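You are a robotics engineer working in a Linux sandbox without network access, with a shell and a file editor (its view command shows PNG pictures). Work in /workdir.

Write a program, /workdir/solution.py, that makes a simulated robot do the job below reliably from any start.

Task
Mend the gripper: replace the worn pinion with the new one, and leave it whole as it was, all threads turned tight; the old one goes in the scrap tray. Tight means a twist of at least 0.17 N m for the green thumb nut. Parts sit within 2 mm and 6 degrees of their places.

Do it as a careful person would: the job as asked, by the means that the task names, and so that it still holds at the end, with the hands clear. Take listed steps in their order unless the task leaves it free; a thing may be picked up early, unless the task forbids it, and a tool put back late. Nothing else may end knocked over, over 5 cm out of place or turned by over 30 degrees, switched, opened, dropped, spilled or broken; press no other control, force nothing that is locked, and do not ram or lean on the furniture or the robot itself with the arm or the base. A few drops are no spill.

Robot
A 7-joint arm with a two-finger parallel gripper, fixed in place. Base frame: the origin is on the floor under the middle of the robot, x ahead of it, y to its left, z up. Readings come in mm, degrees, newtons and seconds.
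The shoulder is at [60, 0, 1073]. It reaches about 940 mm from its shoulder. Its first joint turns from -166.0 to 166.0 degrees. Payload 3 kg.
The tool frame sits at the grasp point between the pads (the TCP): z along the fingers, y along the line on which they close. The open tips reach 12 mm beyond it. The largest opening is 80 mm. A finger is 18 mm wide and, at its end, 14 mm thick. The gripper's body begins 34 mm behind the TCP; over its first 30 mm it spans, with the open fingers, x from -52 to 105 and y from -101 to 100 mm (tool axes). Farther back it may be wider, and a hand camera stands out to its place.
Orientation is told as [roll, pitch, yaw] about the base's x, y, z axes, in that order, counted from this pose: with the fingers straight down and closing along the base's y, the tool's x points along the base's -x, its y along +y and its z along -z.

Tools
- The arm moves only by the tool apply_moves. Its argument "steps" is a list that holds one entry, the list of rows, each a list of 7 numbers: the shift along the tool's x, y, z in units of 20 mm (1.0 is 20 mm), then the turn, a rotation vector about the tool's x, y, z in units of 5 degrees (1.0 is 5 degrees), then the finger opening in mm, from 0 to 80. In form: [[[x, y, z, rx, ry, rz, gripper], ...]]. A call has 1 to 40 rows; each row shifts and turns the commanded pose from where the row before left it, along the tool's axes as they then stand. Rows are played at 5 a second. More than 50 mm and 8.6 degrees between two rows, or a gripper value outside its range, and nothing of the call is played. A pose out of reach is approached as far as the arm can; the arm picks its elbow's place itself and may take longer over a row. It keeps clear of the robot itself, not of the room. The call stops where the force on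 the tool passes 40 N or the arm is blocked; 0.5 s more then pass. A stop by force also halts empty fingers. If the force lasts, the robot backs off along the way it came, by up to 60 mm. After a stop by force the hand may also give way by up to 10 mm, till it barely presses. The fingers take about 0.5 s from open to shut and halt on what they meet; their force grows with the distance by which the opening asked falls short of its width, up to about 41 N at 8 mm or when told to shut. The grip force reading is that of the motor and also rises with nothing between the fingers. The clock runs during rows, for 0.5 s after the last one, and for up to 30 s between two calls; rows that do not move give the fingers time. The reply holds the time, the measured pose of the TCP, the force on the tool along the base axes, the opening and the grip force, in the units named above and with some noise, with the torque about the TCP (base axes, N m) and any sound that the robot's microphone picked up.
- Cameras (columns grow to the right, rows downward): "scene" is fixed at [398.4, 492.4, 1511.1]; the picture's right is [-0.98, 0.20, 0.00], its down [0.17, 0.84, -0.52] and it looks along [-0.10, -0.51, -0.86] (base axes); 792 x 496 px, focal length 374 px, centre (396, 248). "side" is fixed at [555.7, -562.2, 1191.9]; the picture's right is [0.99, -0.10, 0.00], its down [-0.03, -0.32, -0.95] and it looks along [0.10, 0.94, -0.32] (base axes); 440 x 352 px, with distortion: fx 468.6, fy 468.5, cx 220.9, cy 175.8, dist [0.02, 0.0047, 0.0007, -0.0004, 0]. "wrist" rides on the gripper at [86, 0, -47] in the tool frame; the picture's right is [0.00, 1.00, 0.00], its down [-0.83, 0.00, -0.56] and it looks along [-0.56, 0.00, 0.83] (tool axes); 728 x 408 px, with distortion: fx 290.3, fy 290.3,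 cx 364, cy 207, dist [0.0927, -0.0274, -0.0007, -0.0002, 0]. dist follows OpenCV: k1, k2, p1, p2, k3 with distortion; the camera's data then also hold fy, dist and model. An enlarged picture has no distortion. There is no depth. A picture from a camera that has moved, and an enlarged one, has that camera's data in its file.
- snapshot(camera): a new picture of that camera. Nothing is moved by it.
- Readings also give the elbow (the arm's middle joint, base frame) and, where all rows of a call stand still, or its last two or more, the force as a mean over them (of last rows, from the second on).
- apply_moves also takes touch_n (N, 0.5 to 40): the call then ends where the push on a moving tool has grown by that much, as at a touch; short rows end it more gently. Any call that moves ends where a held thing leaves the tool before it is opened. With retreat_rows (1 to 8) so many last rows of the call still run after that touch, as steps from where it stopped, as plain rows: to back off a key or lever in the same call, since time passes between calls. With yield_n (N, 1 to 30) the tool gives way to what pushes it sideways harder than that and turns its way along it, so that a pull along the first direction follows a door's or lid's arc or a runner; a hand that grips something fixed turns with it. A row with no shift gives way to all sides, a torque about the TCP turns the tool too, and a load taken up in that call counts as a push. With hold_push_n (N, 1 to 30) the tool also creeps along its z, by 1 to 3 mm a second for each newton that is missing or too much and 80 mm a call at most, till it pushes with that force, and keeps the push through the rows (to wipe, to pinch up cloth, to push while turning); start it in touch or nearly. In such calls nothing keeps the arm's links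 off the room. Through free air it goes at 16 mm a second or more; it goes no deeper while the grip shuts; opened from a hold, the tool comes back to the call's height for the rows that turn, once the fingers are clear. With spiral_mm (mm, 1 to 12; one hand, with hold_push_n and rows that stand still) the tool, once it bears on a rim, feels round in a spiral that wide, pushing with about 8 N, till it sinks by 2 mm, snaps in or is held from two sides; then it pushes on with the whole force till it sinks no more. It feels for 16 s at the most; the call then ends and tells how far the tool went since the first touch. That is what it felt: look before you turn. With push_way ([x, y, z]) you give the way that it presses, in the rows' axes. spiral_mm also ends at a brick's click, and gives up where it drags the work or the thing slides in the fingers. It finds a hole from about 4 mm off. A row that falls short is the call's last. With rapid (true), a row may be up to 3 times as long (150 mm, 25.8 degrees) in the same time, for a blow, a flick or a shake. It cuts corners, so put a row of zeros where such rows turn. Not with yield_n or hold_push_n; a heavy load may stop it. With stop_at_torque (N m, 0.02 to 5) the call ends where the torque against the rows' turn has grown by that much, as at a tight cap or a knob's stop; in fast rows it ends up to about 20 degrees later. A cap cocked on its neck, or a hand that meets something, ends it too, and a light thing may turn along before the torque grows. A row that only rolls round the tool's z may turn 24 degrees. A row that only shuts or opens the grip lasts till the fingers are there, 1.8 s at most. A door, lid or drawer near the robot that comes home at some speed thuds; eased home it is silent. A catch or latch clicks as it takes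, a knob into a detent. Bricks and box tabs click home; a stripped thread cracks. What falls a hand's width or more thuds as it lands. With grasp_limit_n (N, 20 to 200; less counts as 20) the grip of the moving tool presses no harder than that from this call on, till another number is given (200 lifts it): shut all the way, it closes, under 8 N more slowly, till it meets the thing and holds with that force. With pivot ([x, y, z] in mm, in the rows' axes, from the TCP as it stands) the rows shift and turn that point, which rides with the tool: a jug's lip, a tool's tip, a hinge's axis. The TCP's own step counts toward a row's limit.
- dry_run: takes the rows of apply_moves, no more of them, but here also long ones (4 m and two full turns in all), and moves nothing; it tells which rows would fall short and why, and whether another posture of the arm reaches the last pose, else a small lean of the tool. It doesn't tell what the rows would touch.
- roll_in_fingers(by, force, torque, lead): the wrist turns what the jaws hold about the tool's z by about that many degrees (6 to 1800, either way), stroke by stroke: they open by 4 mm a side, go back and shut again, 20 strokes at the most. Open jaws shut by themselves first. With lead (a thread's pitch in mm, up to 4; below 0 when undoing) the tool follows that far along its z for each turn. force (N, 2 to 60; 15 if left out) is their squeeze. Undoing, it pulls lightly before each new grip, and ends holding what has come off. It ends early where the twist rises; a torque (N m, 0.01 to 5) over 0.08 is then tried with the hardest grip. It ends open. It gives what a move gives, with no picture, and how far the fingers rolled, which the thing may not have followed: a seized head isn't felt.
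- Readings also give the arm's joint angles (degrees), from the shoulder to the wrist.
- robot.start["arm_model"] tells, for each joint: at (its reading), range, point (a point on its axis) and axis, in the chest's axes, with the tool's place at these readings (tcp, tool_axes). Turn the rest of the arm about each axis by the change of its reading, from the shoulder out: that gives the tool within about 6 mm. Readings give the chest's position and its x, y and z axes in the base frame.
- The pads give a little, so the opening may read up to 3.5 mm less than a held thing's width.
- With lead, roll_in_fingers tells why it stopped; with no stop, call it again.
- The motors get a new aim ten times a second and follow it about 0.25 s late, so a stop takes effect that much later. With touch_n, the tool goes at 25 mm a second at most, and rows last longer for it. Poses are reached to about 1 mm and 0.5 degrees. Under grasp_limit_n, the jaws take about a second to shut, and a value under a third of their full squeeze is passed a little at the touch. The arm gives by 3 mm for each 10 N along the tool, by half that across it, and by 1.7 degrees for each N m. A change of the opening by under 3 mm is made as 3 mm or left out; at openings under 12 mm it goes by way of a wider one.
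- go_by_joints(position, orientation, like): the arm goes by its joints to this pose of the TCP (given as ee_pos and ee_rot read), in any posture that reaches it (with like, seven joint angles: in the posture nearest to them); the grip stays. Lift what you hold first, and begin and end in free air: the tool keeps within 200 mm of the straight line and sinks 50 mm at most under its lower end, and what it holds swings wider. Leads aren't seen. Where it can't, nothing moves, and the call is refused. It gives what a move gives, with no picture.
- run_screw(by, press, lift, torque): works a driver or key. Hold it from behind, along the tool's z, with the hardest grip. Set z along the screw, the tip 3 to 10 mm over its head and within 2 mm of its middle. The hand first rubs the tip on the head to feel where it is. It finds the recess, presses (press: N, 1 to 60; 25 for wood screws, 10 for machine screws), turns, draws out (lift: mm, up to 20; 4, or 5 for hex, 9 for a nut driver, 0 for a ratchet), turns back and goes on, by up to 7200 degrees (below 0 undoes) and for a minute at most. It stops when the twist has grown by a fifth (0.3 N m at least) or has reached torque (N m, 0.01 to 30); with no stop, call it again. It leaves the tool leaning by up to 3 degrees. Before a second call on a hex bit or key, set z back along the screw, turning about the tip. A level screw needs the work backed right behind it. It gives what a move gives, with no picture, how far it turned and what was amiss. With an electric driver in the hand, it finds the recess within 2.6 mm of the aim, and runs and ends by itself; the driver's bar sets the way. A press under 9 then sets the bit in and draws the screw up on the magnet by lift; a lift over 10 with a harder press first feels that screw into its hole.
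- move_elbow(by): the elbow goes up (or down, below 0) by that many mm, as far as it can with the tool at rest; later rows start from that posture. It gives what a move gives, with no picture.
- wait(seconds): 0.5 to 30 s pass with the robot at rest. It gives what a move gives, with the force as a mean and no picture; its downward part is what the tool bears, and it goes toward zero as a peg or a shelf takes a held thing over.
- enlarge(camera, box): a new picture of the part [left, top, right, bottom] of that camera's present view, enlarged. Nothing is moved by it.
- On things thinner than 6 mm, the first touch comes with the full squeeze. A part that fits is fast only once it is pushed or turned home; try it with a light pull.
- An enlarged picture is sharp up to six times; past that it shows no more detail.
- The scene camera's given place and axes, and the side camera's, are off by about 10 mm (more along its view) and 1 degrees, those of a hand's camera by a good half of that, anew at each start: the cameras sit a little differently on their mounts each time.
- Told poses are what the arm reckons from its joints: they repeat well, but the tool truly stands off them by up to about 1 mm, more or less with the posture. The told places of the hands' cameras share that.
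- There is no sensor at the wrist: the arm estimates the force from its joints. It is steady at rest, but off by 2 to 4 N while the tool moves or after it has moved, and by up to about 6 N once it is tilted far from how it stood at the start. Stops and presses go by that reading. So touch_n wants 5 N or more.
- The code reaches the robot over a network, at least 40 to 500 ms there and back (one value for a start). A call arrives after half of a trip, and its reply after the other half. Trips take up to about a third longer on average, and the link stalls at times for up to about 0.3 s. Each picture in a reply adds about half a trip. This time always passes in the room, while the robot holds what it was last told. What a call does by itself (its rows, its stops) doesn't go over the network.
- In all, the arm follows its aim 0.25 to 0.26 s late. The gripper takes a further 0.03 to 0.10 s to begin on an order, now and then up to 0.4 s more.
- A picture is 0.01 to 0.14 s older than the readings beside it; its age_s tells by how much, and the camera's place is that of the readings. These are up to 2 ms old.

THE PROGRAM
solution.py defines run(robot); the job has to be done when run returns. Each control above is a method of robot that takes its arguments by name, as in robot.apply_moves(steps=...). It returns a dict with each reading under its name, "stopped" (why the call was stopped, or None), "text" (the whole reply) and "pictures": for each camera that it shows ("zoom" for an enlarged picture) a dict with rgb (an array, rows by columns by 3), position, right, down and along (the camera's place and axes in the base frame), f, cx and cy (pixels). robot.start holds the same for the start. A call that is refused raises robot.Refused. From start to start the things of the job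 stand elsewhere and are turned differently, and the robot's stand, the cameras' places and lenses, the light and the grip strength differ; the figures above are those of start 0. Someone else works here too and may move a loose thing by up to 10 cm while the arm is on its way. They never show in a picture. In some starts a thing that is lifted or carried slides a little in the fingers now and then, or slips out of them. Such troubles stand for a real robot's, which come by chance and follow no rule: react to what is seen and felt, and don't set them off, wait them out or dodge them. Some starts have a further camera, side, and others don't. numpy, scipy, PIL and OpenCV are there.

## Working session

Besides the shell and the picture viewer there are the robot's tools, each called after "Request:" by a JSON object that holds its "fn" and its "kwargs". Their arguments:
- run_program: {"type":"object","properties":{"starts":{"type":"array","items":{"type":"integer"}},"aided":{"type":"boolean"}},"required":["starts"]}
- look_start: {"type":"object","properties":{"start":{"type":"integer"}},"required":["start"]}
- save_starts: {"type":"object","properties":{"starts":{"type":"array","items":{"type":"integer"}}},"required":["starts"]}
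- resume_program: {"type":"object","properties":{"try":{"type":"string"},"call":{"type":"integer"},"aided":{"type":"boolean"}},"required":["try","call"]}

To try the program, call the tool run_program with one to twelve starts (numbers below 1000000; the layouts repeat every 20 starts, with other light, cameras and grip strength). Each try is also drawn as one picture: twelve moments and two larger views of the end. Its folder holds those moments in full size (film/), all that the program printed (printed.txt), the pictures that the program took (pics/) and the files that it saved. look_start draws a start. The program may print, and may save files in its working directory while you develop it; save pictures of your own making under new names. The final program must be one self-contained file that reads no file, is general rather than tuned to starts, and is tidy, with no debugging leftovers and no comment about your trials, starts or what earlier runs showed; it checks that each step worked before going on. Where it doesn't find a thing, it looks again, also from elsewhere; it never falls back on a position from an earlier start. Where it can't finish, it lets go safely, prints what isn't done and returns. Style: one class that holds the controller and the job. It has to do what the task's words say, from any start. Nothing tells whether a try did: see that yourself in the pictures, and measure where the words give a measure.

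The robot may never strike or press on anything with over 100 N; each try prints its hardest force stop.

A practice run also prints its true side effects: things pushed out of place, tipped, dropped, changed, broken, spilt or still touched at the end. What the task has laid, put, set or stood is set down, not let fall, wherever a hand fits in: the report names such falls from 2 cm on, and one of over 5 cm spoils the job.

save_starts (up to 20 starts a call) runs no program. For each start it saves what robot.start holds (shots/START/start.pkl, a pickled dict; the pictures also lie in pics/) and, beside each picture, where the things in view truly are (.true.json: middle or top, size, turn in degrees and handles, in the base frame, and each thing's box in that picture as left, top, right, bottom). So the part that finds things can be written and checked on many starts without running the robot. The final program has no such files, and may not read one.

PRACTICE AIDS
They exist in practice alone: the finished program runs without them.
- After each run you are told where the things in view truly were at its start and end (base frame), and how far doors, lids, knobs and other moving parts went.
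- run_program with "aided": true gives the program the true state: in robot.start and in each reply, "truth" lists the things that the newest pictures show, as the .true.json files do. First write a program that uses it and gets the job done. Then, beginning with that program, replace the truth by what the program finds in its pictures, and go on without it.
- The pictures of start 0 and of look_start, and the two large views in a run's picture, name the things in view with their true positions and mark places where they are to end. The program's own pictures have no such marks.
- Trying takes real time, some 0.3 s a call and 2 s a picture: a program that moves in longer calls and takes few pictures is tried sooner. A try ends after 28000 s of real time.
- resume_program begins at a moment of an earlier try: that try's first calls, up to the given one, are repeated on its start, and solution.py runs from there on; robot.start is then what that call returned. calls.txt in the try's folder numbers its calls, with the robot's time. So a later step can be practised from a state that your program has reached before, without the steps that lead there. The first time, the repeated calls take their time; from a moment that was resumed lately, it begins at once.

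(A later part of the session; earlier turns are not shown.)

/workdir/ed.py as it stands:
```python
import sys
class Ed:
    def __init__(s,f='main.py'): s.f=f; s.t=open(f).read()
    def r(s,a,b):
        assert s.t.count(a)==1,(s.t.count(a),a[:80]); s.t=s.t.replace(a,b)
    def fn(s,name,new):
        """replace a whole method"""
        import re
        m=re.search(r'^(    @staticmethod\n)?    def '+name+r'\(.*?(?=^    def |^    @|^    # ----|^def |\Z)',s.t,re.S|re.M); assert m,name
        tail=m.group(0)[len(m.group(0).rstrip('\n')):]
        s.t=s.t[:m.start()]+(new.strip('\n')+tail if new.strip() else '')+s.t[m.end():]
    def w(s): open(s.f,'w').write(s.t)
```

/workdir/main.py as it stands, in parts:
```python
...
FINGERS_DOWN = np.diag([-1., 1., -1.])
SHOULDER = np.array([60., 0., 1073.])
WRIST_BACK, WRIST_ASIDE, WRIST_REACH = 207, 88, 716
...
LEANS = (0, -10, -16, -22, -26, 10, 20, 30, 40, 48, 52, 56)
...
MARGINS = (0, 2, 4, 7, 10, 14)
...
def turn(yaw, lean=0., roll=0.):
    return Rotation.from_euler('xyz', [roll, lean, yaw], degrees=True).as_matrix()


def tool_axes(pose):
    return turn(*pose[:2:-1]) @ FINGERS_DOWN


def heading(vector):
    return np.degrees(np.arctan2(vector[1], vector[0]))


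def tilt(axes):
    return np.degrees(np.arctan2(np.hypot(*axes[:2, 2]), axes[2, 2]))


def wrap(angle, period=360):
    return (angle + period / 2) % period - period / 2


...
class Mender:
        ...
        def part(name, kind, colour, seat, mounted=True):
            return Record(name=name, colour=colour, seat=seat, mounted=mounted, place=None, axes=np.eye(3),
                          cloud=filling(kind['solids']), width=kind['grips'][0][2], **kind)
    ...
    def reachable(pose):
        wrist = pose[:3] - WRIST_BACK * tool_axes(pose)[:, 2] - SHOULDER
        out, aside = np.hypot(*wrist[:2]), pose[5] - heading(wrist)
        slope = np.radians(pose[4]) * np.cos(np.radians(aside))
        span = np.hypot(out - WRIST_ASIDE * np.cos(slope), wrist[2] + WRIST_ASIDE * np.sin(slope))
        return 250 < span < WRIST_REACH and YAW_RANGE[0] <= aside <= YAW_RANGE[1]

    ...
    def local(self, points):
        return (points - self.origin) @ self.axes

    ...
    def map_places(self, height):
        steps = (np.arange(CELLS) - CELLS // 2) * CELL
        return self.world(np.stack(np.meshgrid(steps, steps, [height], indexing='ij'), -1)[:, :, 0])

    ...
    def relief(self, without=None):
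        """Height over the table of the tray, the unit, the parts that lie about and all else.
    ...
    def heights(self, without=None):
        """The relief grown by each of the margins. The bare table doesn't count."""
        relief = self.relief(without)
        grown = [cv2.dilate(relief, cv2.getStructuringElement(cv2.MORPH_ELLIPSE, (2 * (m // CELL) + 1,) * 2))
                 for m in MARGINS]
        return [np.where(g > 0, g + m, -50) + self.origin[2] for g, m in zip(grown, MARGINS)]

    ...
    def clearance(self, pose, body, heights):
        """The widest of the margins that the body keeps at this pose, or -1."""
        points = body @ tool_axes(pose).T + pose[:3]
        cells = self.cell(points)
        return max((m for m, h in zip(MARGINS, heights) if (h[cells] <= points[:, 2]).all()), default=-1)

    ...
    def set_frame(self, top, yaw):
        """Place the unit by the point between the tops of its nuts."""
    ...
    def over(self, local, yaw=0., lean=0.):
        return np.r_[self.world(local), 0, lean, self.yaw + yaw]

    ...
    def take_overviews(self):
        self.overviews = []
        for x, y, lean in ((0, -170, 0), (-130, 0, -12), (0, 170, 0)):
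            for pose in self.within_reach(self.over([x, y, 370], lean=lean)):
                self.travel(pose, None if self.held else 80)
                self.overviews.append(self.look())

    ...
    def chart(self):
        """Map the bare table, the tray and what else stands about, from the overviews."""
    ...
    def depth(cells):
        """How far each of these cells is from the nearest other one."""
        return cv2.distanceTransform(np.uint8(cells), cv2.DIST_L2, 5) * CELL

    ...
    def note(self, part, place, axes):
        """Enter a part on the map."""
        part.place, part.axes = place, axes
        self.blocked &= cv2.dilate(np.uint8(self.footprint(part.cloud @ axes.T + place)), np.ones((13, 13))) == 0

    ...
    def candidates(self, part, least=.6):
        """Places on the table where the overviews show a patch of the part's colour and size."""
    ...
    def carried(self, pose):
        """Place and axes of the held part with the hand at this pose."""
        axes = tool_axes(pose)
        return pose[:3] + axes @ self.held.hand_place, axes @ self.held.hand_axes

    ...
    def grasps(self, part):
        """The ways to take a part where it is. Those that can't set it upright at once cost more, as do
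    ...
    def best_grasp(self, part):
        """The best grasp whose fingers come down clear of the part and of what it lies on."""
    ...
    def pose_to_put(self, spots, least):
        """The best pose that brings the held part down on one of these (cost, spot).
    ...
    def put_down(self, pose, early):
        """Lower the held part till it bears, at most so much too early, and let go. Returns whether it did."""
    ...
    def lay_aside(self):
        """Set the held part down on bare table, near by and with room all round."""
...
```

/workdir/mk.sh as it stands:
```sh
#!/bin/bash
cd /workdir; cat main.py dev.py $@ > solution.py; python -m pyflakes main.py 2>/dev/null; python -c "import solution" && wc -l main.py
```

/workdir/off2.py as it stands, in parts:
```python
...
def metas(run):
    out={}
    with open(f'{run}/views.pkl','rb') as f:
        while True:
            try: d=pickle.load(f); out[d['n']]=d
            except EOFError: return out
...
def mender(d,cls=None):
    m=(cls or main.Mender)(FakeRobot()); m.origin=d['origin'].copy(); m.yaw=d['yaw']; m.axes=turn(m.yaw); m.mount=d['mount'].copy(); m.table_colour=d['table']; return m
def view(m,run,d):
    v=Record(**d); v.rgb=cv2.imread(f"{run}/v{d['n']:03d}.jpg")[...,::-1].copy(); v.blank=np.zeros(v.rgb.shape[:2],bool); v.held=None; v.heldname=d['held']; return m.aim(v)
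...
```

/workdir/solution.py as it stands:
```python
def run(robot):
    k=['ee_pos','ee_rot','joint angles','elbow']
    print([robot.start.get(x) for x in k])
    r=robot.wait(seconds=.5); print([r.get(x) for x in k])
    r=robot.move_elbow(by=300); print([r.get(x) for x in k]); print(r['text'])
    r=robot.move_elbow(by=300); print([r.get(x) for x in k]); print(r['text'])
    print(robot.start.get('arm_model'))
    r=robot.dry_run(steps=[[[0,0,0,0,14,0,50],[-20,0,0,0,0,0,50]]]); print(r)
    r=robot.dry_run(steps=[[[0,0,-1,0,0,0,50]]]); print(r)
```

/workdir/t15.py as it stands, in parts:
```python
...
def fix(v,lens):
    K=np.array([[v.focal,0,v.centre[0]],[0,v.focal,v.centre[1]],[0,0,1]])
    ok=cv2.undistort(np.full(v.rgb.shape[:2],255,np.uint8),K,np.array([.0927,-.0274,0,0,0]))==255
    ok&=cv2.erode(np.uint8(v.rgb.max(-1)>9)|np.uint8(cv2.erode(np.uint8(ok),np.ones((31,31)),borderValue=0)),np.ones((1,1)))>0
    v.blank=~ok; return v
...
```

```bash
cd /workdir; python - <<'EOF'
from ed import Ed
e=Ed()
e.r("LEANS = (0, -10, -16, -22, -26, 10, 20, 30, 40, 48, 52, 56)","LEANS = (0, -10, -16, -22, -26, -32, 10, 20, 30, 40, 48, 52, 56, 64)")
e.r("""        ups = np.array([turn(0, lean)[2] for lean in LEANS])
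        for grip in part.grips:
            site, way, width = grip
""","""        for grip in part.grips:
            site, way, width = grip
            ups = np.array([turn(0, lean)[2] for lean in LEANS
                            if (self.hand @ (turn(0, lean) @ FINGERS_DOWN)[2]).min() > -max(part.height + site, 14)])
""")
e.r("for seed in range(3):","for seed in range(5):")
e.w()
EOF
cat > t19.py <<'EOF'
from t7 import *
from t15 import fix
import re
def world(run):
    M=metas(run); txt=open(run+'/log.txt').read(); ov=[int(x) for x in re.findall(r'#(\d+) look take_overviews',txt)][:3]
    d=M[max(M)]; m=mender(d); m.set_frame(m.world([0,0,109]),m.yaw)
    m.overviews=[fix(view(m,run,M[n]),m.lens) for n in ov]; m.pose=m.over([0,0,200]); m.chart()
    for c in m.candidates(m.new)[:1]: m.note(m.new,c+11*Z,m.axes)
    for p in m.nuts: p.place=None; p.mounted=False
    return m
def rest(m,part,xy,axes):
    c=np.r_[xy,0]; place=c+axes[:,2]*part.height/2; z=(part.cloud@axes.T+place)[:,2].min()
    part.mounted=False; m.note(part,place+(m.origin[2]-z)*Z,axes)
def cycle(m,part,stable,crit):
    out=[]
    for k in range(5):
        try: g=m.best_grasp(part)
        except RuntimeError as x: return out+['NOROOM']
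        if g.straight: return out+['OK']
        back=tool_axes(g.pose).T; part.span=g.grip[2]; part.hand_axes=back@part.axes; part.hand_place=back@(part.place-g.pose[:3]); part.place=None; m.held=part; m.pose=g.pose+[0,0,30,0,0,0]; m.opening=0
        got=[]; m.put_down=lambda pose,early: got.append(pose) or True
        m.take_overviews=lambda:None; m.chart=lambda:None
        try: m.lay_aside()
        except RuntimeError: m.held=None; return out+['NOPLACE']
        place,axes=m.carried(got[0]); m.held=None; t=tilt(axes); m.pose=got[0]
        out.append(f"g{g.grip[0]},{g.grip[2]} L{g.pose[4]:.0f}>{got[0][4]:.0f} t{t:.0f}")
        new=stable[np.searchsorted(crit,t)]; ax=np.cross(Z,axes[:,2]); ax/=np.linalg.norm(ax)+1e-9
        axes=Rotation.from_rotvec(ax*(new-t),degrees=True).as_matrix()@axes
        if new==0: axes=turn(heading(axes[:,0]))
        rest(m,part,(place-axes[:,2]*part.height/2)[:2],axes)
    return out+['ENDLESS']
if __name__=='__main__':
  rng=np.random.default_rng(int(sys.argv[1]))
  for run in sorted(glob.glob('runs/018_*'))[int(sys.argv[1])::2][:5]:
    for t in (90,110,132,180):
        m=world(run); part=m.bridge; part.place=None; part.mounted=False
        room=m.depth(m.free&~m.tray&(m.relief()==0)); P=m.map_places(0); ok=(room>62)&(np.linalg.norm(P-m.origin,axis=-1)<230)
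        xy=P[ok][rng.integers(ok.sum())][:2]; h=rng.uniform(-180,180)
        rest(m,part,xy,turn(h,0,t)); print(run[9:],t,m.local(part.place)[:2].round(),round(wrap(h-m.yaw)),cycle(m,part,[0,90,110,132,180],[25,100,120,160]),flush=True)
EOF
(OMP_NUM_THREADS=1 python t19.py 0 > /tmp/a0.txt 2>&1 &  OMP_NUM_THREADS=1 python t19.py 1 > /tmp/a1.txt 2>&1; wait); cat /tmp/a0.txt /tmp/a1.txt
```

```text
start21 90 [138. 164.] -128 ['g-5,21 L-26>64 t0', 'OK']
start21 110 [ 121. -118.] 150 ['g-32,50 L0>48 t62', 'g-5,21 L-10>64 t16', 'OK']
start21 132 [-66. 184.] 68 ['g-32,50 L-32>52 t48', 'g-5,21 L-26>64 t0', 'OK']
start21 180 [-126.  190.] 104 ['g-32,50 L-32>52 t96', 'g-5,21 L-26>64 t0', 'OK']
start23 90 [ -20. -162.] 38 ['g-5,21 L-26>64 t0', 'OK']
start23 110 [-23. 192.] -29 ['g-32,50 L-22>52 t36', 'g-5,21 L-26>64 t0', 'OK']
start23 132 [ -8. 145.] 69 ['g-32,50 L-10>48 t74', 'g-5,21 L-10>64 t16', 'OK']
start23 180 [  86. -150.] 136 ['g-32,50 L-32>48 t100', 'g-32,50 L-10>52 t48', 'g-32,50 L-16>48 t26', 'g-5,21 L-10>64 t16', 'OK']
start29 90 [ -97. -135.] 147 ['g-32,50 L-16>48 t26', 'g-5,21 L-26>64 t0', 'OK']
start29 110 [ 117. -131.] 38 ['g-32,50 L-26>52 t32', 'g-32,50 L20>48 t62', 'g-32,50 L30>52 t68', 'g-32,50 L30>52 t68', 'g-32,50 L30>52 t68', 'ENDLESS']
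start29 132 [ 61. 215.] 86 ['g-32,50 L-10>52 t70', 'g-5,21 L-26>64 t0', 'OK']
start29 180 [-134.  174.] -30 ['g-32,50 L-32>52 t96', 'g-5,21 L-26>64 t0', 'OK']
start31 90 [-147.  -90.] -28 ['g-5,21 L-26>64 t0', 'OK']
start31 110 [-117.  178.] -170 ['g-32,50 L-26>52 t32', 'g-5,21 L-26>64 t0', 'OK']
start31 132 [-135.   33.] 61 ['g-32,50 L0>48 t84', 'g-5,21 L-26>64 t0', 'OK']
start31 180 [-134.   96.] 53 ['g-32,50 L-32>52 t96', 'g-5,21 L-26>64 t0', 'OK']
start33 90 [-146.  139.] -87 ['g-5,21 L-26>64 t0', 'OK']
start33 110 [-67. 205.] 134 ['g-5,21 L40>-32 t38', 'g-32,50 L-26>48 t16', 'OK']
start33 132 [ -3. 188.] 22 ['g-32,50 L-26>52 t54', 'g-32,50 L-26>48 t16', 'OK']
start33 180 [ 42. 148.] 9 ['g-17,31 L0>64 t116', 'g-17,31 L-10>64 t36', 'g-17,31 L-32>56 t2', 'OK']
start22 90 [ 14. 239.] 162 ['g-5,21 L0>-32 t58', 'g-5,21 L-26>56 t8', 'OK']
start22 110 [   5. -135.] -128 ['g-32,50 L-10>52 t48', 'g-5,21 L-26>64 t0', 'OK']
start22 132 [114. 150.] -68 ['g-32,50 L-32>30 t70', 'g-5,21 L-22>56 t12', 'OK']
start22 180 [160.  80.] -28 ['g-32,50 L-32>52 t96', 'g-32,50 L-26>48 t16', 'OK']
start24 90 [-127.  138.] -78 ['g-5,21 L-26>64 t0', 'OK']
start24 110 [114. 131.] -27 ['g-32,50 L10>52 t68', 'g-5,21 L-26>64 t0', 'OK']
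start24 132 [-123. -168.] 46 ['g-32,50 L-32>52 t48', 'g-5,21 L-22>64 t4', 'OK']
start24 180 [-142. -168.] -31 ['g-32,50 L-32>52 t96', 'g-5,21 L-26>64 t0', 'OK']
start30 90 [105. 188.] 59 ['g-32,50 L10>-22 t58', 'g-5,21 L-16>64 t10', 'OK']
start30 110 [  -7. -186.] -116 ['g-32,50 L-22>48 t40', 'g-32,50 L10>52 t48', 'g-32,50 L10>52 t48', 'g-32,50 L10>52 t48', 'g-32,50 L10>52 t48', 'ENDLESS']
start30 132 [ -33. -211.] -177 ['g-32,50 L-22>52 t58', 'g-32,50 L10>52 t48', 'g-32,50 L10>52 t48', 'g-32,50 L10>52 t48', 'g-32,50 L10>52 t48', 'ENDLESS']
start30 180 [  28. -216.] -80 ['g-32,50 L-32>52 t96', 'g-32,50 L10>56 t44', 'g-32,50 L20>52 t58', 'g-32,50 L10>52 t48', 'g-32,50 L10>52 t48', 'ENDLESS']
start32 90 [ 97. -93.] -131 ['g-5,21 L10>-32 t48', 'g-5,21 L-10>64 t16', 'g-5,21 L10>10 t0', 'OK']
start32 110 [-53. 203.] 45 ['g-32,50 L-26>52 t32', 'g-5,21 L-10>64 t16', 'OK']
start32 132 [-139. -197.] -50 ['g-32,50 L-32>52 t48', 'g-5,21 L-26>64 t0', 'OK']
start32 180 [ -38. -150.] 128 ['g-32,50 L-32>52 t96', 'g-32,50 L-26>48 t16', 'OK']
start36 90 [ 86. 126.] 36 ['g-32,50 L0>52 t38', 'g-32,50 L-26>48 t16', 'OK']
start36 110 [125. -76.] -30 ['g-10,20 L20>-26 t90', 'g-10,20 L48>40 t90', 'g-10,20 L40>40 t90', 'g-10,20 L40>40 t90', 'g-10,20 L40>40 t90', 'ENDLESS']
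start36 132 [125. 168.] -167 ['NOROOM']
start36 180 [-120.  -84.] 124 ['g-32,50 L-32>52 t96', 'g-32,50 L0>52 t38', 'g-32,50 L0>52 t38', 'g-32,50 L0>52 t38', 'g-32,50 L-22>48 t20', 'ENDLESS']
```

```bash
cd /workdir; cat > t20.py <<'EOF'
from t19 import *
def dbg(run,t,xy,h):
    m=world(run); part=m.bridge; part.place=None; part.mounted=False
    rest(m,part,m.world([*xy,0])[:2],turn(m.yaw+h,0,t)); print(cycle(m,part,[0,90,110,132,180],[25,100,120,160]))
    print('unit',m.origin.round(),round(m.yaw),'part',m.local(part.place).round(),'z axis',(part.axes[:,2]@m.axes).round(2),'x',(part.axes[:,0]@m.axes).round(2))
    H=m.heights(part); C=collections.defaultdict(collections.Counter); floor=m.origin[2]
    cloud= part.cloud @ part.axes.T + part.place; swept = np.vstack([cloud - rise * Z for rise in range(0, 31, 6)])
    for g in m.grasps(part):
        if g.cost>260: continue
        axes = tool_axes(g.pose); x, y, z = ((swept - g.pose[:3]) @ axes).T
        struck=((abs(x) < 10) & (z < TIP + .5) & (z > -40) & ((abs(y) > g.grip[2] / 2 + 3) | (z < -31))).any()
        fl=min((m.hand @ axes[2]).min() - 3, (g.body @ axes[2]).min() - 1) < floor - g.pose[2]
        C[(g.grip[0],g.grip[2],g.pose[4],round(g.pose[5]-m.yaw,-1))]['unreach' if not m.reachable(g.pose) else 'floor' if fl else 'struck' if struck else 'clear%d'%m.clearance(g.pose,g.body,H)]+=1
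    for k in sorted(C): print(k,dict(C[k]))
dbg('runs/018_start30',110,(-7,-186),-116)
dbg('runs/018_start36',110,(125,-76),-30)
EOF
python t20.py
```

```text
['g-32,50 L-10>52 t48', 'g-32,50 L10>52 t48', 'g-32,50 L10>52 t48', 'g-32,50 L10>52 t48', 'g-32,50 L10>52 t48', 'ENDLESS']
unit [668. 329. 720.] 45 part [  73. -235.   16.] z axis [ 0.89 -0.45  0.  ] x [0.45 0.89 0.  ]
(-32, 50, np.float64(-32.0), np.float64(150.0)) {'unreach': 72}
(-32, 50, np.float64(-26.0), np.float64(150.0)) {'unreach': 72}
(-32, 50, np.float64(-22.0), np.float64(150.0)) {'unreach': 72}
(-32, 50, np.float64(-16.0), np.float64(150.0)) {'unreach': 72}
(-32, 50, np.float64(-10.0), np.float64(150.0)) {'unreach': 72}
(-32, 50, np.float64(0.0), np.float64(150.0)) {'unreach': 66}
(-32, 50, np.float64(10.0), np.float64(-30.0)) {'unreach': 4}
(-32, 50, np.float64(10.0), np.float64(150.0)) {'clear14': 30, 'unreach': 14}
(-32, 50, np.float64(20.0), np.float64(-30.0)) {'unreach': 56}
(-32, 50, np.float64(20.0), np.float64(150.0)) {'struck': 2}
(-32, 50, np.float64(30.0), np.float64(-30.0)) {'unreach': 112}
(-32, 50, np.float64(40.0), np.float64(-30.0)) {'unreach': 136}
(-32, 50, np.float64(48.0), np.float64(-30.0)) {'unreach': 144}
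(-32, 50, np.float64(52.0), np.float64(-30.0)) {'unreach': 144}
(-32, 50, np.float64(56.0), np.float64(-30.0)) {'unreach': 144}
(-32, 50, np.float64(64.0), np.float64(-30.0)) {'unreach': 144}
(-5, 21, np.float64(-32.0), np.float64(150.0)) {'unreach': 144}
(-5, 21, np.float64(-26.0), np.float64(150.0)) {'unreach': 144}
(-5, 21, np.float64(-22.0), np.float64(150.0)) {'unreach': 144}
(-5, 21, np.float64(-16.0), np.float64(150.0)) {'unreach': 144}
(-5, 21, np.float64(-10.0), np.float64(150.0)) {'unreach': 144}
(-5, 21, np.float64(0.0), np.float64(-30.0)) {'unreach': 8}
(-5, 21, np.float64(0.0), np.float64(150.0)) {'unreach': 144}
(-5, 21, np.float64(10.0), np.float64(-30.0)) {'unreach': 120}
(-5, 21, np.float64(10.0), np.float64(150.0)) {'unreach': 132}
(-5, 21, np.float64(20.0), np.float64(-30.0)) {'unreach': 240}
(-5, 21, np.float64(20.0), np.float64(150.0)) {'struck': 76, 'unreach': 24}
(-5, 21, np.float64(30.0), np.float64(-30.0)) {'unreach': 288}
(-5, 21, np.float64(30.0), np.float64(150.0)) {'struck': 4}
(-5, 21, np.float64(40.0), np.float64(-30.0)) {'unreach': 288}
(-5, 21, np.float64(48.0), np.float64(-30.0)) {'unreach': 288}
(-5, 21, np.float64(52.0), np.float64(-30.0)) {'unreach': 288}
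(-5, 21, np.float64(56.0), np.float64(-30.0)) {'unreach': 288}
(-5, 21, np.float64(64.0), np.float64(-30.0)) {'unreach': 288}
['NOROOM']
unit [562. 293. 720.] 45 part [116. -92.  10.] z axis [-0.47 -0.81 -0.34] x [ 0.87 -0.5  -0.  ]
(-32, 50, np.float64(-32.0), np.float64(60.0)) {'floor': 120, 'struck': 20, 'clear-1': 40}
(-32, 50, np.float64(-26.0), np.float64(60.0)) {'clear-1': 110, 'struck': 55}
(-32, 50, np.float64(-22.0), np.float64(60.0)) {'clear-1': 105, 'struck': 50}
(-32, 50, np.float64(-16.0), np.float64(60.0)) {'clear-1': 92, 'struck': 45}
(-32, 50, np.float64(-10.0), np.float64(60.0)) {'clear-1': 65, 'struck': 26}
(-32, 50, np.float64(0.0), np.float64(60.0)) {'clear-1': 7}
(-32, 50, np.float64(40.0), np.float64(-120.0)) {'struck': 16, 'clear-1': 6}
(-32, 50, np.float64(48.0), np.float64(-120.0)) {'struck': 54}
(-32, 50, np.float64(52.0), np.float64(-120.0)) {'struck': 56}
(-32, 50, np.float64(56.0), np.float64(-120.0)) {'struck': 52, 'floor': 8}
(-32, 50, np.float64(64.0), np.float64(-120.0)) {'floor': 56, 'struck': 16}
(-5, 21, np.float64(-32.0), np.float64(60.0)) {'floor': 360}
(-5, 21, np.float64(-26.0), np.float64(60.0)) {'floor': 170, 'struck': 166, 'clear-1': 24}
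(-5, 21, np.float64(-22.0), np.float64(60.0)) {'floor': 78, 'struck': 258, 'clear-1': 24}
(-5, 21, np.float64(-16.0), np.float64(60.0)) {'floor': 64, 'struck': 268, 'clear-1': 24}
(-5, 21, np.float64(-10.0), np.float64(60.0)) {'floor': 53, 'struck': 271}
(-5, 21, np.float64(0.0), np.float64(60.0)) {'struck': 238, 'floor': 24}
(-5, 21, np.float64(10.0), np.float64(60.0)) {'floor': 10, 'struck': 6}
(-5, 21, np.float64(20.0), np.float64(-120.0)) {'unreach': 2}
(-5, 21, np.float64(30.0), np.float64(-120.0)) {'floor': 20, 'struck': 24}
(-5, 21, np.float64(40.0), np.float64(-120.0)) {'floor': 53, 'struck': 55, 'clear-1': 2}
(-5, 21, np.float64(48.0), np.float64(-130.0)) {'floor': 20, 'struck': 11}
(-5, 21, np.float64(48.0), np.float64(-120.0)) {'floor': 41, 'struck': 56, 'clear-1': 2}
(-5, 21, np.float64(52.0), np.float64(-130.0)) {'floor': 23, 'struck': 10}
(-5, 21, np.float64(52.0), np.float64(-120.0)) {'floor': 45, 'struck': 61}
(-5, 21, np.float64(56.0), np.float64(-130.0)) {'floor': 34, 'unreach': 2}
(-5, 21, np.float64(56.0), np.float64(-120.0)) {'floor': 82, 'struck': 26}
(-5, 21, np.float64(64.0), np.float64(-130.0)) {'floor': 36, 'unreach': 36}
(-5, 21, np.float64(64.0), np.float64(-120.0)) {'floor': 72}
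```

```bash
cd /workdir; python - <<'EOF'
from ed import Ed
e=Ed()
e.fn('lay_aside','''
    def lay_aside(self):
        """Set the held part down on bare table with room all round: near by, or where it is easy to right."""
        part = self.held
        for _ in range(3):
            room = self.depth(self.free & ~self.tray & (self.relief() == 0))[::8, ::8]
            places, roomy = self.map_places(0)[::8, ::8], room > part.radius + 20
            if tilt(part.hand_axes) > 179:
                costs = np.linalg.norm(places - self.pose[:3], axis=-1) - 4 * np.minimum(room - part.radius, 50)
            else:
                costs = abs(np.linalg.norm(places - SHOULDER, axis=-1) - EASY_REACH) - 2 * np.minimum(room, 130)
            pose = self.pose_to_put(zip(costs[roomy], places[roomy]), MARGINS[-1])
            if pose is not None and self.put_down(pose, 4):
                return
            self.take_overviews()
            self.chart()
        raise RuntimeError('no place was found to lay it down')
''')
e.r("WRIST_BACK, WRIST_ASIDE, WRIST_REACH = 207, 88, 716","WRIST_BACK, WRIST_ASIDE, WRIST_REACH, EASY_REACH = 207, 88, 716, 590")
e.w()
EOF
(OMP_NUM_THREADS=1 python t19.py 0 > /tmp/a0.txt 2>&1 &  OMP_NUM_THREADS=1 python t19.py 1 > /tmp/a1.txt 2>&1; wait); cat /tmp/a0.txt /tmp/a1.txt | awk '{n=gsub(/ L/," L"); if (n>2 || !/OK/) print}'
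```

```text
start23 180 [  86. -150.] 136 ['g-32,50 L-32>56 t92', 'g-5,21 L10>-32 t48', 'g-5,21 L-26>64 t0', 'OK']
start33 180 [ 42. 148.] 9 ['g-17,31 L0>64 t116', 'g-17,31 L-10>64 t36', 'g-17,31 L-32>56 t2', 'OK']
start36 132 [125. 168.] -167 ['NOROOM']
```

```bash
cd /workdir; ./mk.sh
```

```text
1260 main.py
```

Request:
{"fn": "run_program", "kwargs": {"starts": [36,37,50,51,52,53,54,55,58,59,60,61], "aided": true}}

```text
start 36: the program ran to its end; ended at 685 s after 366 calls; force stops 0; side effects: none; picture: runs/021_start36/film.png
truly, at the start (base frame, mm): gripper jaw middle [575.0, 291.0, 811.0], turned -45.0 degrees; gripper jaw middle [549.0, 296.0, 811.0], turned 135.0 degrees; pinion middle [479.0, 323.0, 731.0], turned -115.0 degrees; gripper bridge middle [562.0, 294.0, 810.0], turned -45.0 degrees; green thumb nut middle [528.0, 260.0, 822.0], turned -45.0 degrees; green thumb nut middle [596.0, 328.0, 822.0], turned -45.0 degrees; worn pinion middle [562.0, 294.0, 789.0], turned -45.0 degrees; scrap top [732.0, 152.0, 724.0], turned -45.0 degrees
truly, at the end (base frame, mm): gripper jaw middle [575.0, 291.0, 811.0], turned -45.0 degrees; gripper jaw middle [549.0, 296.0, 811.0], turned 135.0 degrees; pinion middle [562.0, 294.0, 789.0], turned 32.0 degrees; gripper bridge middle [562.0, 293.0, 810.0], turned -45.0 degrees; green thumb nut middle [528.0, 260.0, 822.0], turned 40.0 degrees; green thumb nut middle [596.0, 328.0, 822.0], turned 1.0 degrees; worn pinion middle [736.0, 150.0, 735.0], turned -49.0 degrees; scrap top [732.0, 152.0, 724.0], turned -45.0 degrees; gripper leaflet middle [733.0, 535.0, 853.0], turned -44.0 degrees; scrap tray middle [732.0, 152.0, 734.0], turned -45.0 degrees
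The gripper is mended.
END calls 366 t 685 cpu 31

start 37: the program ran to its end; ended at 825 s after 350 calls; force stops 0; side effects: none; picture: runs/021_start37/film.png
truly, at the start (base frame, mm): gripper jaw middle [717.0, 362.0, 811.0], turned -45.0 degrees; gripper jaw middle [690.0, 366.0, 811.0], turned 135.0 degrees; pinion middle [698.0, 218.0, 731.0], turned -86.0 degrees; gripper bridge middle [704.0, 364.0, 810.0], turned -45.0 degrees; green thumb nut middle [670.0, 330.0, 822.0], turned -45.0 degrees; green thumb nut middle [738.0, 398.0, 822.0], turned -45.0 degrees; worn pinion middle [704.0, 364.0, 789.0], turned -45.0 degrees; scrap top [873.0, 223.0, 724.0], turned -45.0 degrees
truly, at the end (base frame, mm): gripper jaw middle [717.0, 362.0, 811.0], turned -45.0 degrees; gripper jaw middle [690.0, 366.0, 811.0], turned 135.0 degrees; pinion middle [703.0, 364.0, 789.0], turned 6.0 degrees; gripper bridge middle [703.0, 364.0, 810.0], turned -45.0 degrees; green thumb nut middle [670.0, 330.0, 822.0], turned 160.0 degrees; green thumb nut middle [738.0, 398.0, 822.0], turned -19.0 degrees; worn pinion middle [871.0, 223.0, 735.0], turned -150.0 degrees; scrap top [874.0, 223.0, 724.0], turned -45.0 degrees; gripper leaflet middle [931.0, 512.0, 853.0], turned -64.0 degrees; scrap tray middle [874.0, 223.0, 734.0], turned -45.0 degrees
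The gripper is mended.
END calls 350 t 825 cpu 28

start 50: the program ran to its end; ended at 800 s after 373 calls; force stops 0; side effects: none; picture: runs/021_start50/film.png
truly, at the start (base frame, mm): gripper jaw middle [681.0, 327.0, 811.0], turned -45.0 degrees; gripper jaw middle [655.0, 331.0, 811.0], turned 135.0 degrees; pinion middle [523.0, 354.0, 731.0], turned 58.0 degrees; brass collar middle [668.0, 329.0, 804.0], turned -45.0 degrees; gripper bridge middle [668.0, 329.0, 810.0], turned -45.0 degrees; green thumb nut middle [634.0, 295.0, 822.0], turned -45.0 degrees; green thumb nut middle [702.0, 363.0, 822.0], turned -45.0 degrees; worn pinion middle [668.0, 329.0, 789.0], turned -45.0 degrees; scrap top [653.0, 211.0, 724.0], turned -52.0 degrees
truly, at the end (base frame, mm): gripper jaw middle [681.0, 327.0, 811.0], turned -45.0 degrees; gripper jaw middle [655.0, 331.0, 811.0], turned 135.0 degrees; pinion middle [669.0, 329.0, 789.0], turned -174.0 degrees; brass collar middle [668.0, 329.0, 804.0], turned 172.0 degrees; gripper bridge middle [669.0, 329.0, 810.0], turned -45.0 degrees; green thumb nut middle [634.0, 295.0, 822.0], turned 41.0 degrees; green thumb nut middle [702.0, 363.0, 822.0], turned 169.0 degrees; worn pinion middle [655.0, 211.0, 735.0], turned -132.0 degrees; scrap top [653.0, 211.0, 724.0], turned -52.0 degrees; scrap tray middle [653.0, 211.0, 734.0], turned -52.0 degrees; gripper leaflet middle [879.0, 493.0, 853.0], turned -28.0 degrees
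The gripper is mended.
END calls 373 t 800 cpu 33

start 51: the program ran to its end; ended at 673 s after 355 calls; force stops 0; side effects: none; picture: runs/021_start51/film.png
truly, at the start (base frame, mm): gripper jaw middle [613.0, -251.0, 811.0], turned -90.0 degrees; gripper jaw middle [597.0, -229.0, 811.0], turned 90.0 degrees; pinion middle [592.0, -364.0, 731.0], turned -17.0 degrees; brass collar middle [605.0, -240.0, 804.0], turned -90.0 degrees; gripper bridge middle [605.0, -240.0, 810.0], turned -90.0 degrees; green thumb nut middle [557.0, -240.0, 822.0], turned -90.0 degrees; green thumb nut middle [653.0, -240.0, 822.0], turned -90.0 degrees; worn pinion middle [605.0, -240.0, 789.0], turned -90.0 degrees; scrap top [625.0, -460.0, 724.0], turned -90.0 degrees
truly, at the end (base frame, mm): gripper jaw middle [613.0, -251.0, 811.0], turned -90.0 degrees; gripper jaw middle [597.0, -229.0, 811.0], turned 90.0 degrees; pinion middle [605.0, -240.0, 789.0], turned 39.0 degrees; brass collar middle [605.0, -241.0, 804.0], turned -76.0 degrees; gripper bridge middle [605.0, -241.0, 810.0], turned -90.0 degrees; green thumb nut middle [557.0, -240.0, 822.0], turned 105.0 degrees; green thumb nut middle [653.0, -240.0, 822.0], turned 91.0 degrees; worn pinion middle [627.0, -464.0, 735.0], turned -154.0 degrees; scrap top [625.0, -460.0, 724.0], turned -90.0 degrees; gripper leaflet middle [874.0, -165.0, 853.0], turned -89.0 degrees; scrap tray middle [625.0, -460.0, 734.0], turned -90.0 degrees
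The gripper is mended.
END calls 355 t 673 cpu 27

start 52: the program ran to its end; ended at 734 s after 377 calls; force stops 0; side effects: none; picture: runs/021_start52/film.png
truly, at the start (base frame, mm): gripper jaw middle [611.0, 397.0, 811.0], turned -45.0 degrees; gripper jaw middle [584.0, 402.0, 811.0], turned 135.0 degrees; pinion middle [482.0, 447.0, 731.0], turned -83.0 degrees; gripper bridge middle [598.0, 400.0, 810.0], turned -45.0 degrees; green thumb nut middle [564.0, 366.0, 822.0], turned -45.0 degrees; green thumb nut middle [631.0, 433.0, 822.0], turned -45.0 degrees; worn pinion middle [598.0, 400.0, 789.0], turned -45.0 degrees; scrap top [539.0, 313.0, 724.0], turned -38.0 degrees
truly, at the end (base frame, mm): gripper jaw middle [611.0, 397.0, 811.0], turned -45.0 degrees; gripper jaw middle [584.0, 402.0, 811.0], turned 135.0 degrees; pinion middle [598.0, 399.0, 789.0], turned 32.0 degrees; gripper bridge middle [598.0, 400.0, 810.0], turned -45.0 degrees; green thumb nut middle [564.0, 366.0, 822.0], turned 16.0 degrees; green thumb nut middle [631.0, 433.0, 822.0], turned 158.0 degrees; worn pinion middle [530.0, 303.0, 735.0], turned -123.0 degrees; scrap top [539.0, 313.0, 724.0], turned -38.0 degrees; scrap tray middle [539.0, 313.0, 734.0], turned -38.0 degrees; gripper leaflet middle [873.0, 514.0, 853.0], turned -31.0 degrees
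The gripper is mended.
END calls 377 t 734 cpu 35

start 53: the program ran to its end; ended at 1671 s after 898 calls; force stops 0; side effects: none; picture: runs/021_start53/film.png
truly, at the start (base frame, mm): gripper jaw middle [646.0, 362.0, 811.0], turned -45.0 degrees; gripper jaw middle [620.0, 367.0, 811.0], turned 135.0 degrees; pinion middle [536.0, 390.0, 731.0], turned -163.0 degrees; brass collar middle [633.0, 364.0, 804.0], turned -45.0 degrees; gripper bridge middle [633.0, 364.0, 810.0], turned -45.0 degrees; green thumb nut middle [599.0, 330.0, 822.0], turned -45.0 degrees; green thumb nut middle [667.0, 398.0, 822.0], turned -45.0 degrees; worn pinion middle [633.0, 364.0, 789.0], turned -45.0 degrees; scrap top [803.0, 223.0, 724.0], turned -45.0 degrees; USB cable connector middle [699.0, -53.0, 723.0], turned -135.0 degrees; USB cable connector middle [775.0, -46.0, 723.0], turned 45.0 degrees; USB cable middle [778.0, -56.0, 722.0]
truly, at the end (base frame, mm): gripper jaw middle [646.0, 362.0, 811.0], turned -45.0 degrees; gripper jaw middle [620.0, 367.0, 811.0], turned 135.0 degrees; pinion middle [544.0, 336.0, 731.0], turned 124.0 degrees; brass collar middle [475.0, 427.0, 724.0], turned 173.0 degrees; gripper bridge middle [429.0, 518.0, 740.0], turned -48.0 degrees; green thumb nut middle [679.0, 223.0, 726.0], turned -74.0 degrees; green thumb nut middle [519.0, 472.0, 726.0], turned 155.0 degrees; worn pinion middle [808.0, 222.0, 735.0], turned -107.0 degrees; scrap top [803.0, 223.0, 724.0], turned -45.0 degrees; gripper leaflet middle [721.0, 566.0, 853.0], turned -42.0 degrees; scrap tray middle [803.0, 223.0, 734.0], turned -45.0 degrees
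Trouble with the new pinion: it could not be taken.
Trouble with the new pinion: it could not be taken.
Trouble with the new pinion: it could not be taken.
Trouble with the new pinion: it could not be taken.
Stopped: the troubles with the new pinion did not end.
Not done: fit the new pinion, fit the collar, fit the bridge, fit the near nut, fit the far nut
END calls 898 t 1671 cpu 225

start 54: the program ran to its end; ended at 1428 s after 527 calls; force stops 0; side effects: none; picture: runs/021_start54/film.png
truly, at the start (base frame, mm): gripper jaw middle [646.0, 362.0, 811.0], turned -45.0 degrees; gripper jaw middle [620.0, 366.0, 811.0], turned 135.0 degrees; pinion middle [512.0, 305.0, 731.0], turned 157.0 degrees; gripper bridge middle [633.0, 364.0, 810.0], turned -45.0 degrees; green thumb nut middle [599.0, 330.0, 822.0], turned -45.0 degrees; green thumb nut middle [667.0, 398.0, 822.0], turned -45.0 degrees; worn pinion middle [633.0, 364.0, 789.0], turned -45.0 degrees; scrap top [803.0, 223.0, 724.0], turned -45.0 degrees
truly, at the end (base frame, mm): gripper jaw middle [646.0, 362.0, 811.0], turned -45.0 degrees; gripper jaw middle [620.0, 366.0, 811.0], turned 135.0 degrees; pinion middle [512.0, 305.0, 731.0], turned 157.0 degrees; brass collar middle [498.0, 427.0, 724.0], turned -57.0 degrees; gripper bridge middle [429.0, 495.0, 740.0], turned -48.0 degrees; green thumb nut middle [656.0, 224.0, 726.0], turned -62.0 degrees; green thumb nut middle [542.0, 494.0, 726.0], turned -35.0 degrees; worn pinion middle [800.0, 224.0, 735.0], turned 12.0 degrees; scrap top [803.0, 223.0, 724.0], turned -45.0 degrees; gripper leaflet middle [830.0, 489.0, 853.0], turned -33.0 degrees; scrap tray middle [803.0, 223.0, 734.0], turned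 -45.0 degrees
Trouble with the new pinion: it was not found.
Trouble with the new pinion: it was not found.
Trouble with the new pinion: it was not found.
Trouble with the new pinion: it was not found.
Stopped: the troubles with the new pinion did not end.
Not done: fit the new pinion, fit the collar, fit the bridge, fit the near nut, fit the far nut
END calls 527 t 1428 cpu 1218

start 55: the program ran to its end; ended at 1421 s after 495 calls; force stops 0; side effects: none; picture: runs/021_start55/film.png
truly, at the start (base frame, mm): gripper jaw middle [575.0, 291.0, 811.0], turned -45.0 degrees; gripper jaw middle [549.0, 296.0, 811.0], turned 135.0 degrees; pinion middle [455.0, 175.0, 731.0], turned 8.0 degrees; gripper bridge middle [562.0, 293.0, 810.0], turned -45.0 degrees; green thumb nut middle [528.0, 260.0, 822.0], turned -45.0 degrees; green thumb nut middle [596.0, 327.0, 822.0], turned -45.0 degrees; worn pinion middle [562.0, 293.0, 789.0], turned -45.0 degrees; scrap top [651.0, 350.0, 724.0], turned 149.0 degrees; USB cable connector middle [629.0, -124.0, 723.0], turned -135.0 degrees; USB cable connector middle [704.0, -116.0, 723.0], turned 45.0 degrees; USB cable middle [707.0, -127.0, 722.0]
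truly, at the end (base frame, mm): gripper jaw middle [575.0, 291.0, 811.0], turned -45.0 degrees; gripper jaw middle [549.0, 296.0, 811.0], turned 135.0 degrees; pinion middle [455.0, 175.0, 731.0], turned 8.0 degrees; brass collar middle [484.0, 412.0, 724.0], turned 140.0 degrees; gripper bridge middle [687.0, 164.0, 740.0], turned -50.0 degrees; green thumb nut middle [427.0, 355.0, 726.0], turned -74.0 degrees; green thumb nut middle [562.0, 445.0, 726.0], turned -143.0 degrees; worn pinion middle [665.0, 344.0, 735.0], turned -110.0 degrees; scrap top [652.0, 350.0, 724.0], turned 149.0 degrees; gripper leaflet middle [698.0, 549.0, 853.0], turned -48.0 degrees; scrap tray middle [652.0, 350.0, 734.0], turned 149.0 degrees
Trouble with the new pinion: it was not found.
Trouble with the new pinion: it was not found.
Trouble with the new pinion: it was not found.
Trouble with the new pinion: it was not found.
Stopped: the troubles with the new pinion did not end.
Not done: fit the new pinion, fit the collar, fit the bridge, fit the near nut, fit the far nut
END calls 495 t 1421 cpu 2968

start 58: the program ran to its end; ended at 775 s after 376 calls; force stops 0; side effects: none; picture: runs/021_start58/film.png
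truly, at the start (base frame, mm): gripper jaw middle [611.0, 327.0, 811.0], turned -45.0 degrees; gripper jaw middle [584.0, 331.0, 811.0], turned 135.0 degrees; pinion middle [461.0, 441.0, 731.0], turned -93.0 degrees; gripper bridge middle [598.0, 329.0, 810.0], turned -45.0 degrees; green thumb nut middle [564.0, 295.0, 822.0], turned -45.0 degrees; green thumb nut middle [631.0, 363.0, 822.0], turned -45.0 degrees; worn pinion middle [598.0, 329.0, 789.0], turned -45.0 degrees; scrap top [440.0, 279.0, 724.0], turned 17.0 degrees; scrap tray middle [440.0, 279.0, 734.0], turned 17.0 degrees
truly, at the end (base frame, mm): gripper jaw middle [611.0, 327.0, 811.0], turned -45.0 degrees; gripper jaw middle [584.0, 331.0, 811.0], turned 135.0 degrees; pinion middle [598.0, 329.0, 789.0], turned -173.0 degrees; gripper bridge middle [598.0, 328.0, 810.0], turned -45.0 degrees; green thumb nut middle [564.0, 295.0, 822.0], turned 34.0 degrees; green thumb nut middle [631.0, 363.0, 822.0], turned 31.0 degrees; worn pinion middle [441.0, 279.0, 735.0], turned -98.0 degrees; scrap top [440.0, 279.0, 724.0], turned 17.0 degrees; scrap tray middle [440.0, 279.0, 734.0], turned 17.0 degrees; gripper leaflet middle [845.0, 469.0, 853.0], turned -41.0 degrees
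The gripper is mended.
END calls 376 t 775 cpu 65

start 59: the program ran to its end; ended at 667 s after 341 calls; force stops 0; side effects: none; picture: runs/021_start59/film.png
truly, at the start (base frame, mm): gripper jaw middle [646.0, 433.0, 811.0], turned -45.0 degrees; gripper jaw middle [620.0, 437.0, 811.0], turned 135.0 degrees; pinion middle [524.0, 626.0, 731.0], turned -91.0 degrees; gripper bridge middle [633.0, 435.0, 810.0], turned -45.0 degrees; green thumb nut middle [599.0, 401.0, 822.0], turned -45.0 degrees; green thumb nut middle [667.0, 469.0, 822.0], turned -45.0 degrees; worn pinion middle [633.0, 435.0, 789.0], turned -45.0 degrees; scrap top [803.0, 294.0, 724.0], turned -45.0 degrees
truly, at the end (base frame, mm): gripper jaw middle [646.0, 433.0, 811.0], turned -45.0 degrees; gripper jaw middle [620.0, 437.0, 811.0], turned 135.0 degrees; pinion middle [633.0, 435.0, 789.0], turned 58.0 degrees; gripper bridge middle [633.0, 434.0, 810.0], turned -45.0 degrees; green thumb nut middle [599.0, 401.0, 822.0], turned 49.0 degrees; green thumb nut middle [667.0, 469.0, 822.0], turned -16.0 degrees; worn pinion middle [799.0, 292.0, 735.0], turned -129.0 degrees; scrap top [803.0, 294.0, 724.0], turned -45.0 degrees; gripper leaflet middle [877.0, 562.0, 853.0], turned -43.0 degrees; scrap tray middle [803.0, 294.0, 734.0], turned -45.0 degrees
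The gripper is mended.
END calls 341 t 666 cpu 27

start 60: the program ran to its end; ended at 1401 s after 524 calls; force stops 0; side effects: none; picture: runs/021_start60/film.png
truly, at the start (base frame, mm): gripper jaw middle [752.0, 327.0, 811.0], turned -45.0 degrees; gripper jaw middle [726.0, 331.0, 811.0], turned 135.0 degrees; pinion middle [619.0, 256.0, 731.0], turned 42.0 degrees; gripper bridge middle [739.0, 329.0, 810.0], turned -45.0 degrees; green thumb nut middle [705.0, 295.0, 822.0], turned -45.0 degrees; green thumb nut middle [773.0, 363.0, 822.0], turned -45.0 degrees; worn pinion middle [739.0, 329.0, 789.0], turned -45.0 degrees; scrap top [909.0, 187.0, 724.0], turned -45.0 degrees
truly, at the end (base frame, mm): gripper jaw middle [752.0, 327.0, 811.0], turned -45.0 degrees; gripper jaw middle [726.0, 331.0, 811.0], turned 135.0 degrees; pinion middle [578.0, 198.0, 731.0], turned 42.0 degrees; brass collar middle [592.0, 357.0, 724.0], turned 156.0 degrees; gripper bridge middle [570.0, 448.0, 740.0], turned -44.0 degrees; green thumb nut middle [762.0, 188.0, 726.0], turned -53.0 degrees; green thumb nut middle [682.0, 471.0, 726.0], turned -49.0 degrees; worn pinion middle [903.0, 192.0, 735.0], turned -154.0 degrees; scrap top [909.0, 187.0, 724.0], turned -45.0 degrees; scrap tray middle [909.0, 187.0, 734.0], turned -45.0 degrees; gripper leaflet middle [935.0, 566.0, 853.0], turned -61.0 degrees
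Trouble with the new pinion: it was not found.
Trouble with the new pinion: it was not found.
Trouble with the new pinion: it was not found.
Trouble with the new pinion: it was not found.
Stopped: the troubles with the new pinion did not end.
Not done: fit the new pinion, fit the collar, fit the bridge, fit the near nut, fit the far nut
END calls 524 t 1401 cpu 1582

start 61: the program ran to its end; ended at 810 s after 395 calls; force stops 0; side effects: none; picture: runs/021_start61/film.png
truly, at the start (base frame, mm): gripper jaw middle [575.0, 221.0, 811.0], turned -45.0 degrees; gripper jaw middle [549.0, 225.0, 811.0], turned 135.0 degrees; pinion middle [436.0, 186.0, 731.0], turned 126.0 degrees; brass collar middle [562.0, 223.0, 804.0], turned -45.0 degrees; gripper bridge middle [562.0, 223.0, 810.0], turned -45.0 degrees; green thumb nut middle [528.0, 189.0, 822.0], turned -45.0 degrees; green thumb nut middle [596.0, 257.0, 822.0], turned -45.0 degrees; worn pinion middle [562.0, 223.0, 789.0], turned -45.0 degrees; scrap top [513.0, 98.0, 724.0], turned 95.0 degrees; scrap tray middle [513.0, 98.0, 734.0], turned 95.0 degrees; USB cable connector middle [629.0, -195.0, 723.0], turned -135.0 degrees
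truly, at the end (base frame, mm): gripper jaw middle [575.0, 221.0, 811.0], turned -45.0 degrees; gripper jaw middle [549.0, 225.0, 811.0], turned 135.0 degrees; pinion middle [562.0, 223.0, 789.0], turned -149.0 degrees; brass collar middle [562.0, 223.0, 804.0], turned -46.0 degrees; gripper bridge middle [562.0, 222.0, 810.0], turned -45.0 degrees; green thumb nut middle [528.0, 189.0, 822.0], turned 47.0 degrees; green thumb nut middle [596.0, 257.0, 822.0], turned 1.0 degrees; worn pinion middle [516.0, 88.0, 735.0], turned -136.0 degrees; scrap top [513.0, 98.0, 724.0], turned 95.0 degrees; scrap tray middle [513.0, 98.0, 734.0], turned 95.0 degrees; gripper leaflet middle [873.0, 372.0, 853.0], turned -54.0 degrees
The gripper is mended.
END calls 395 t 810 cpu 165
```

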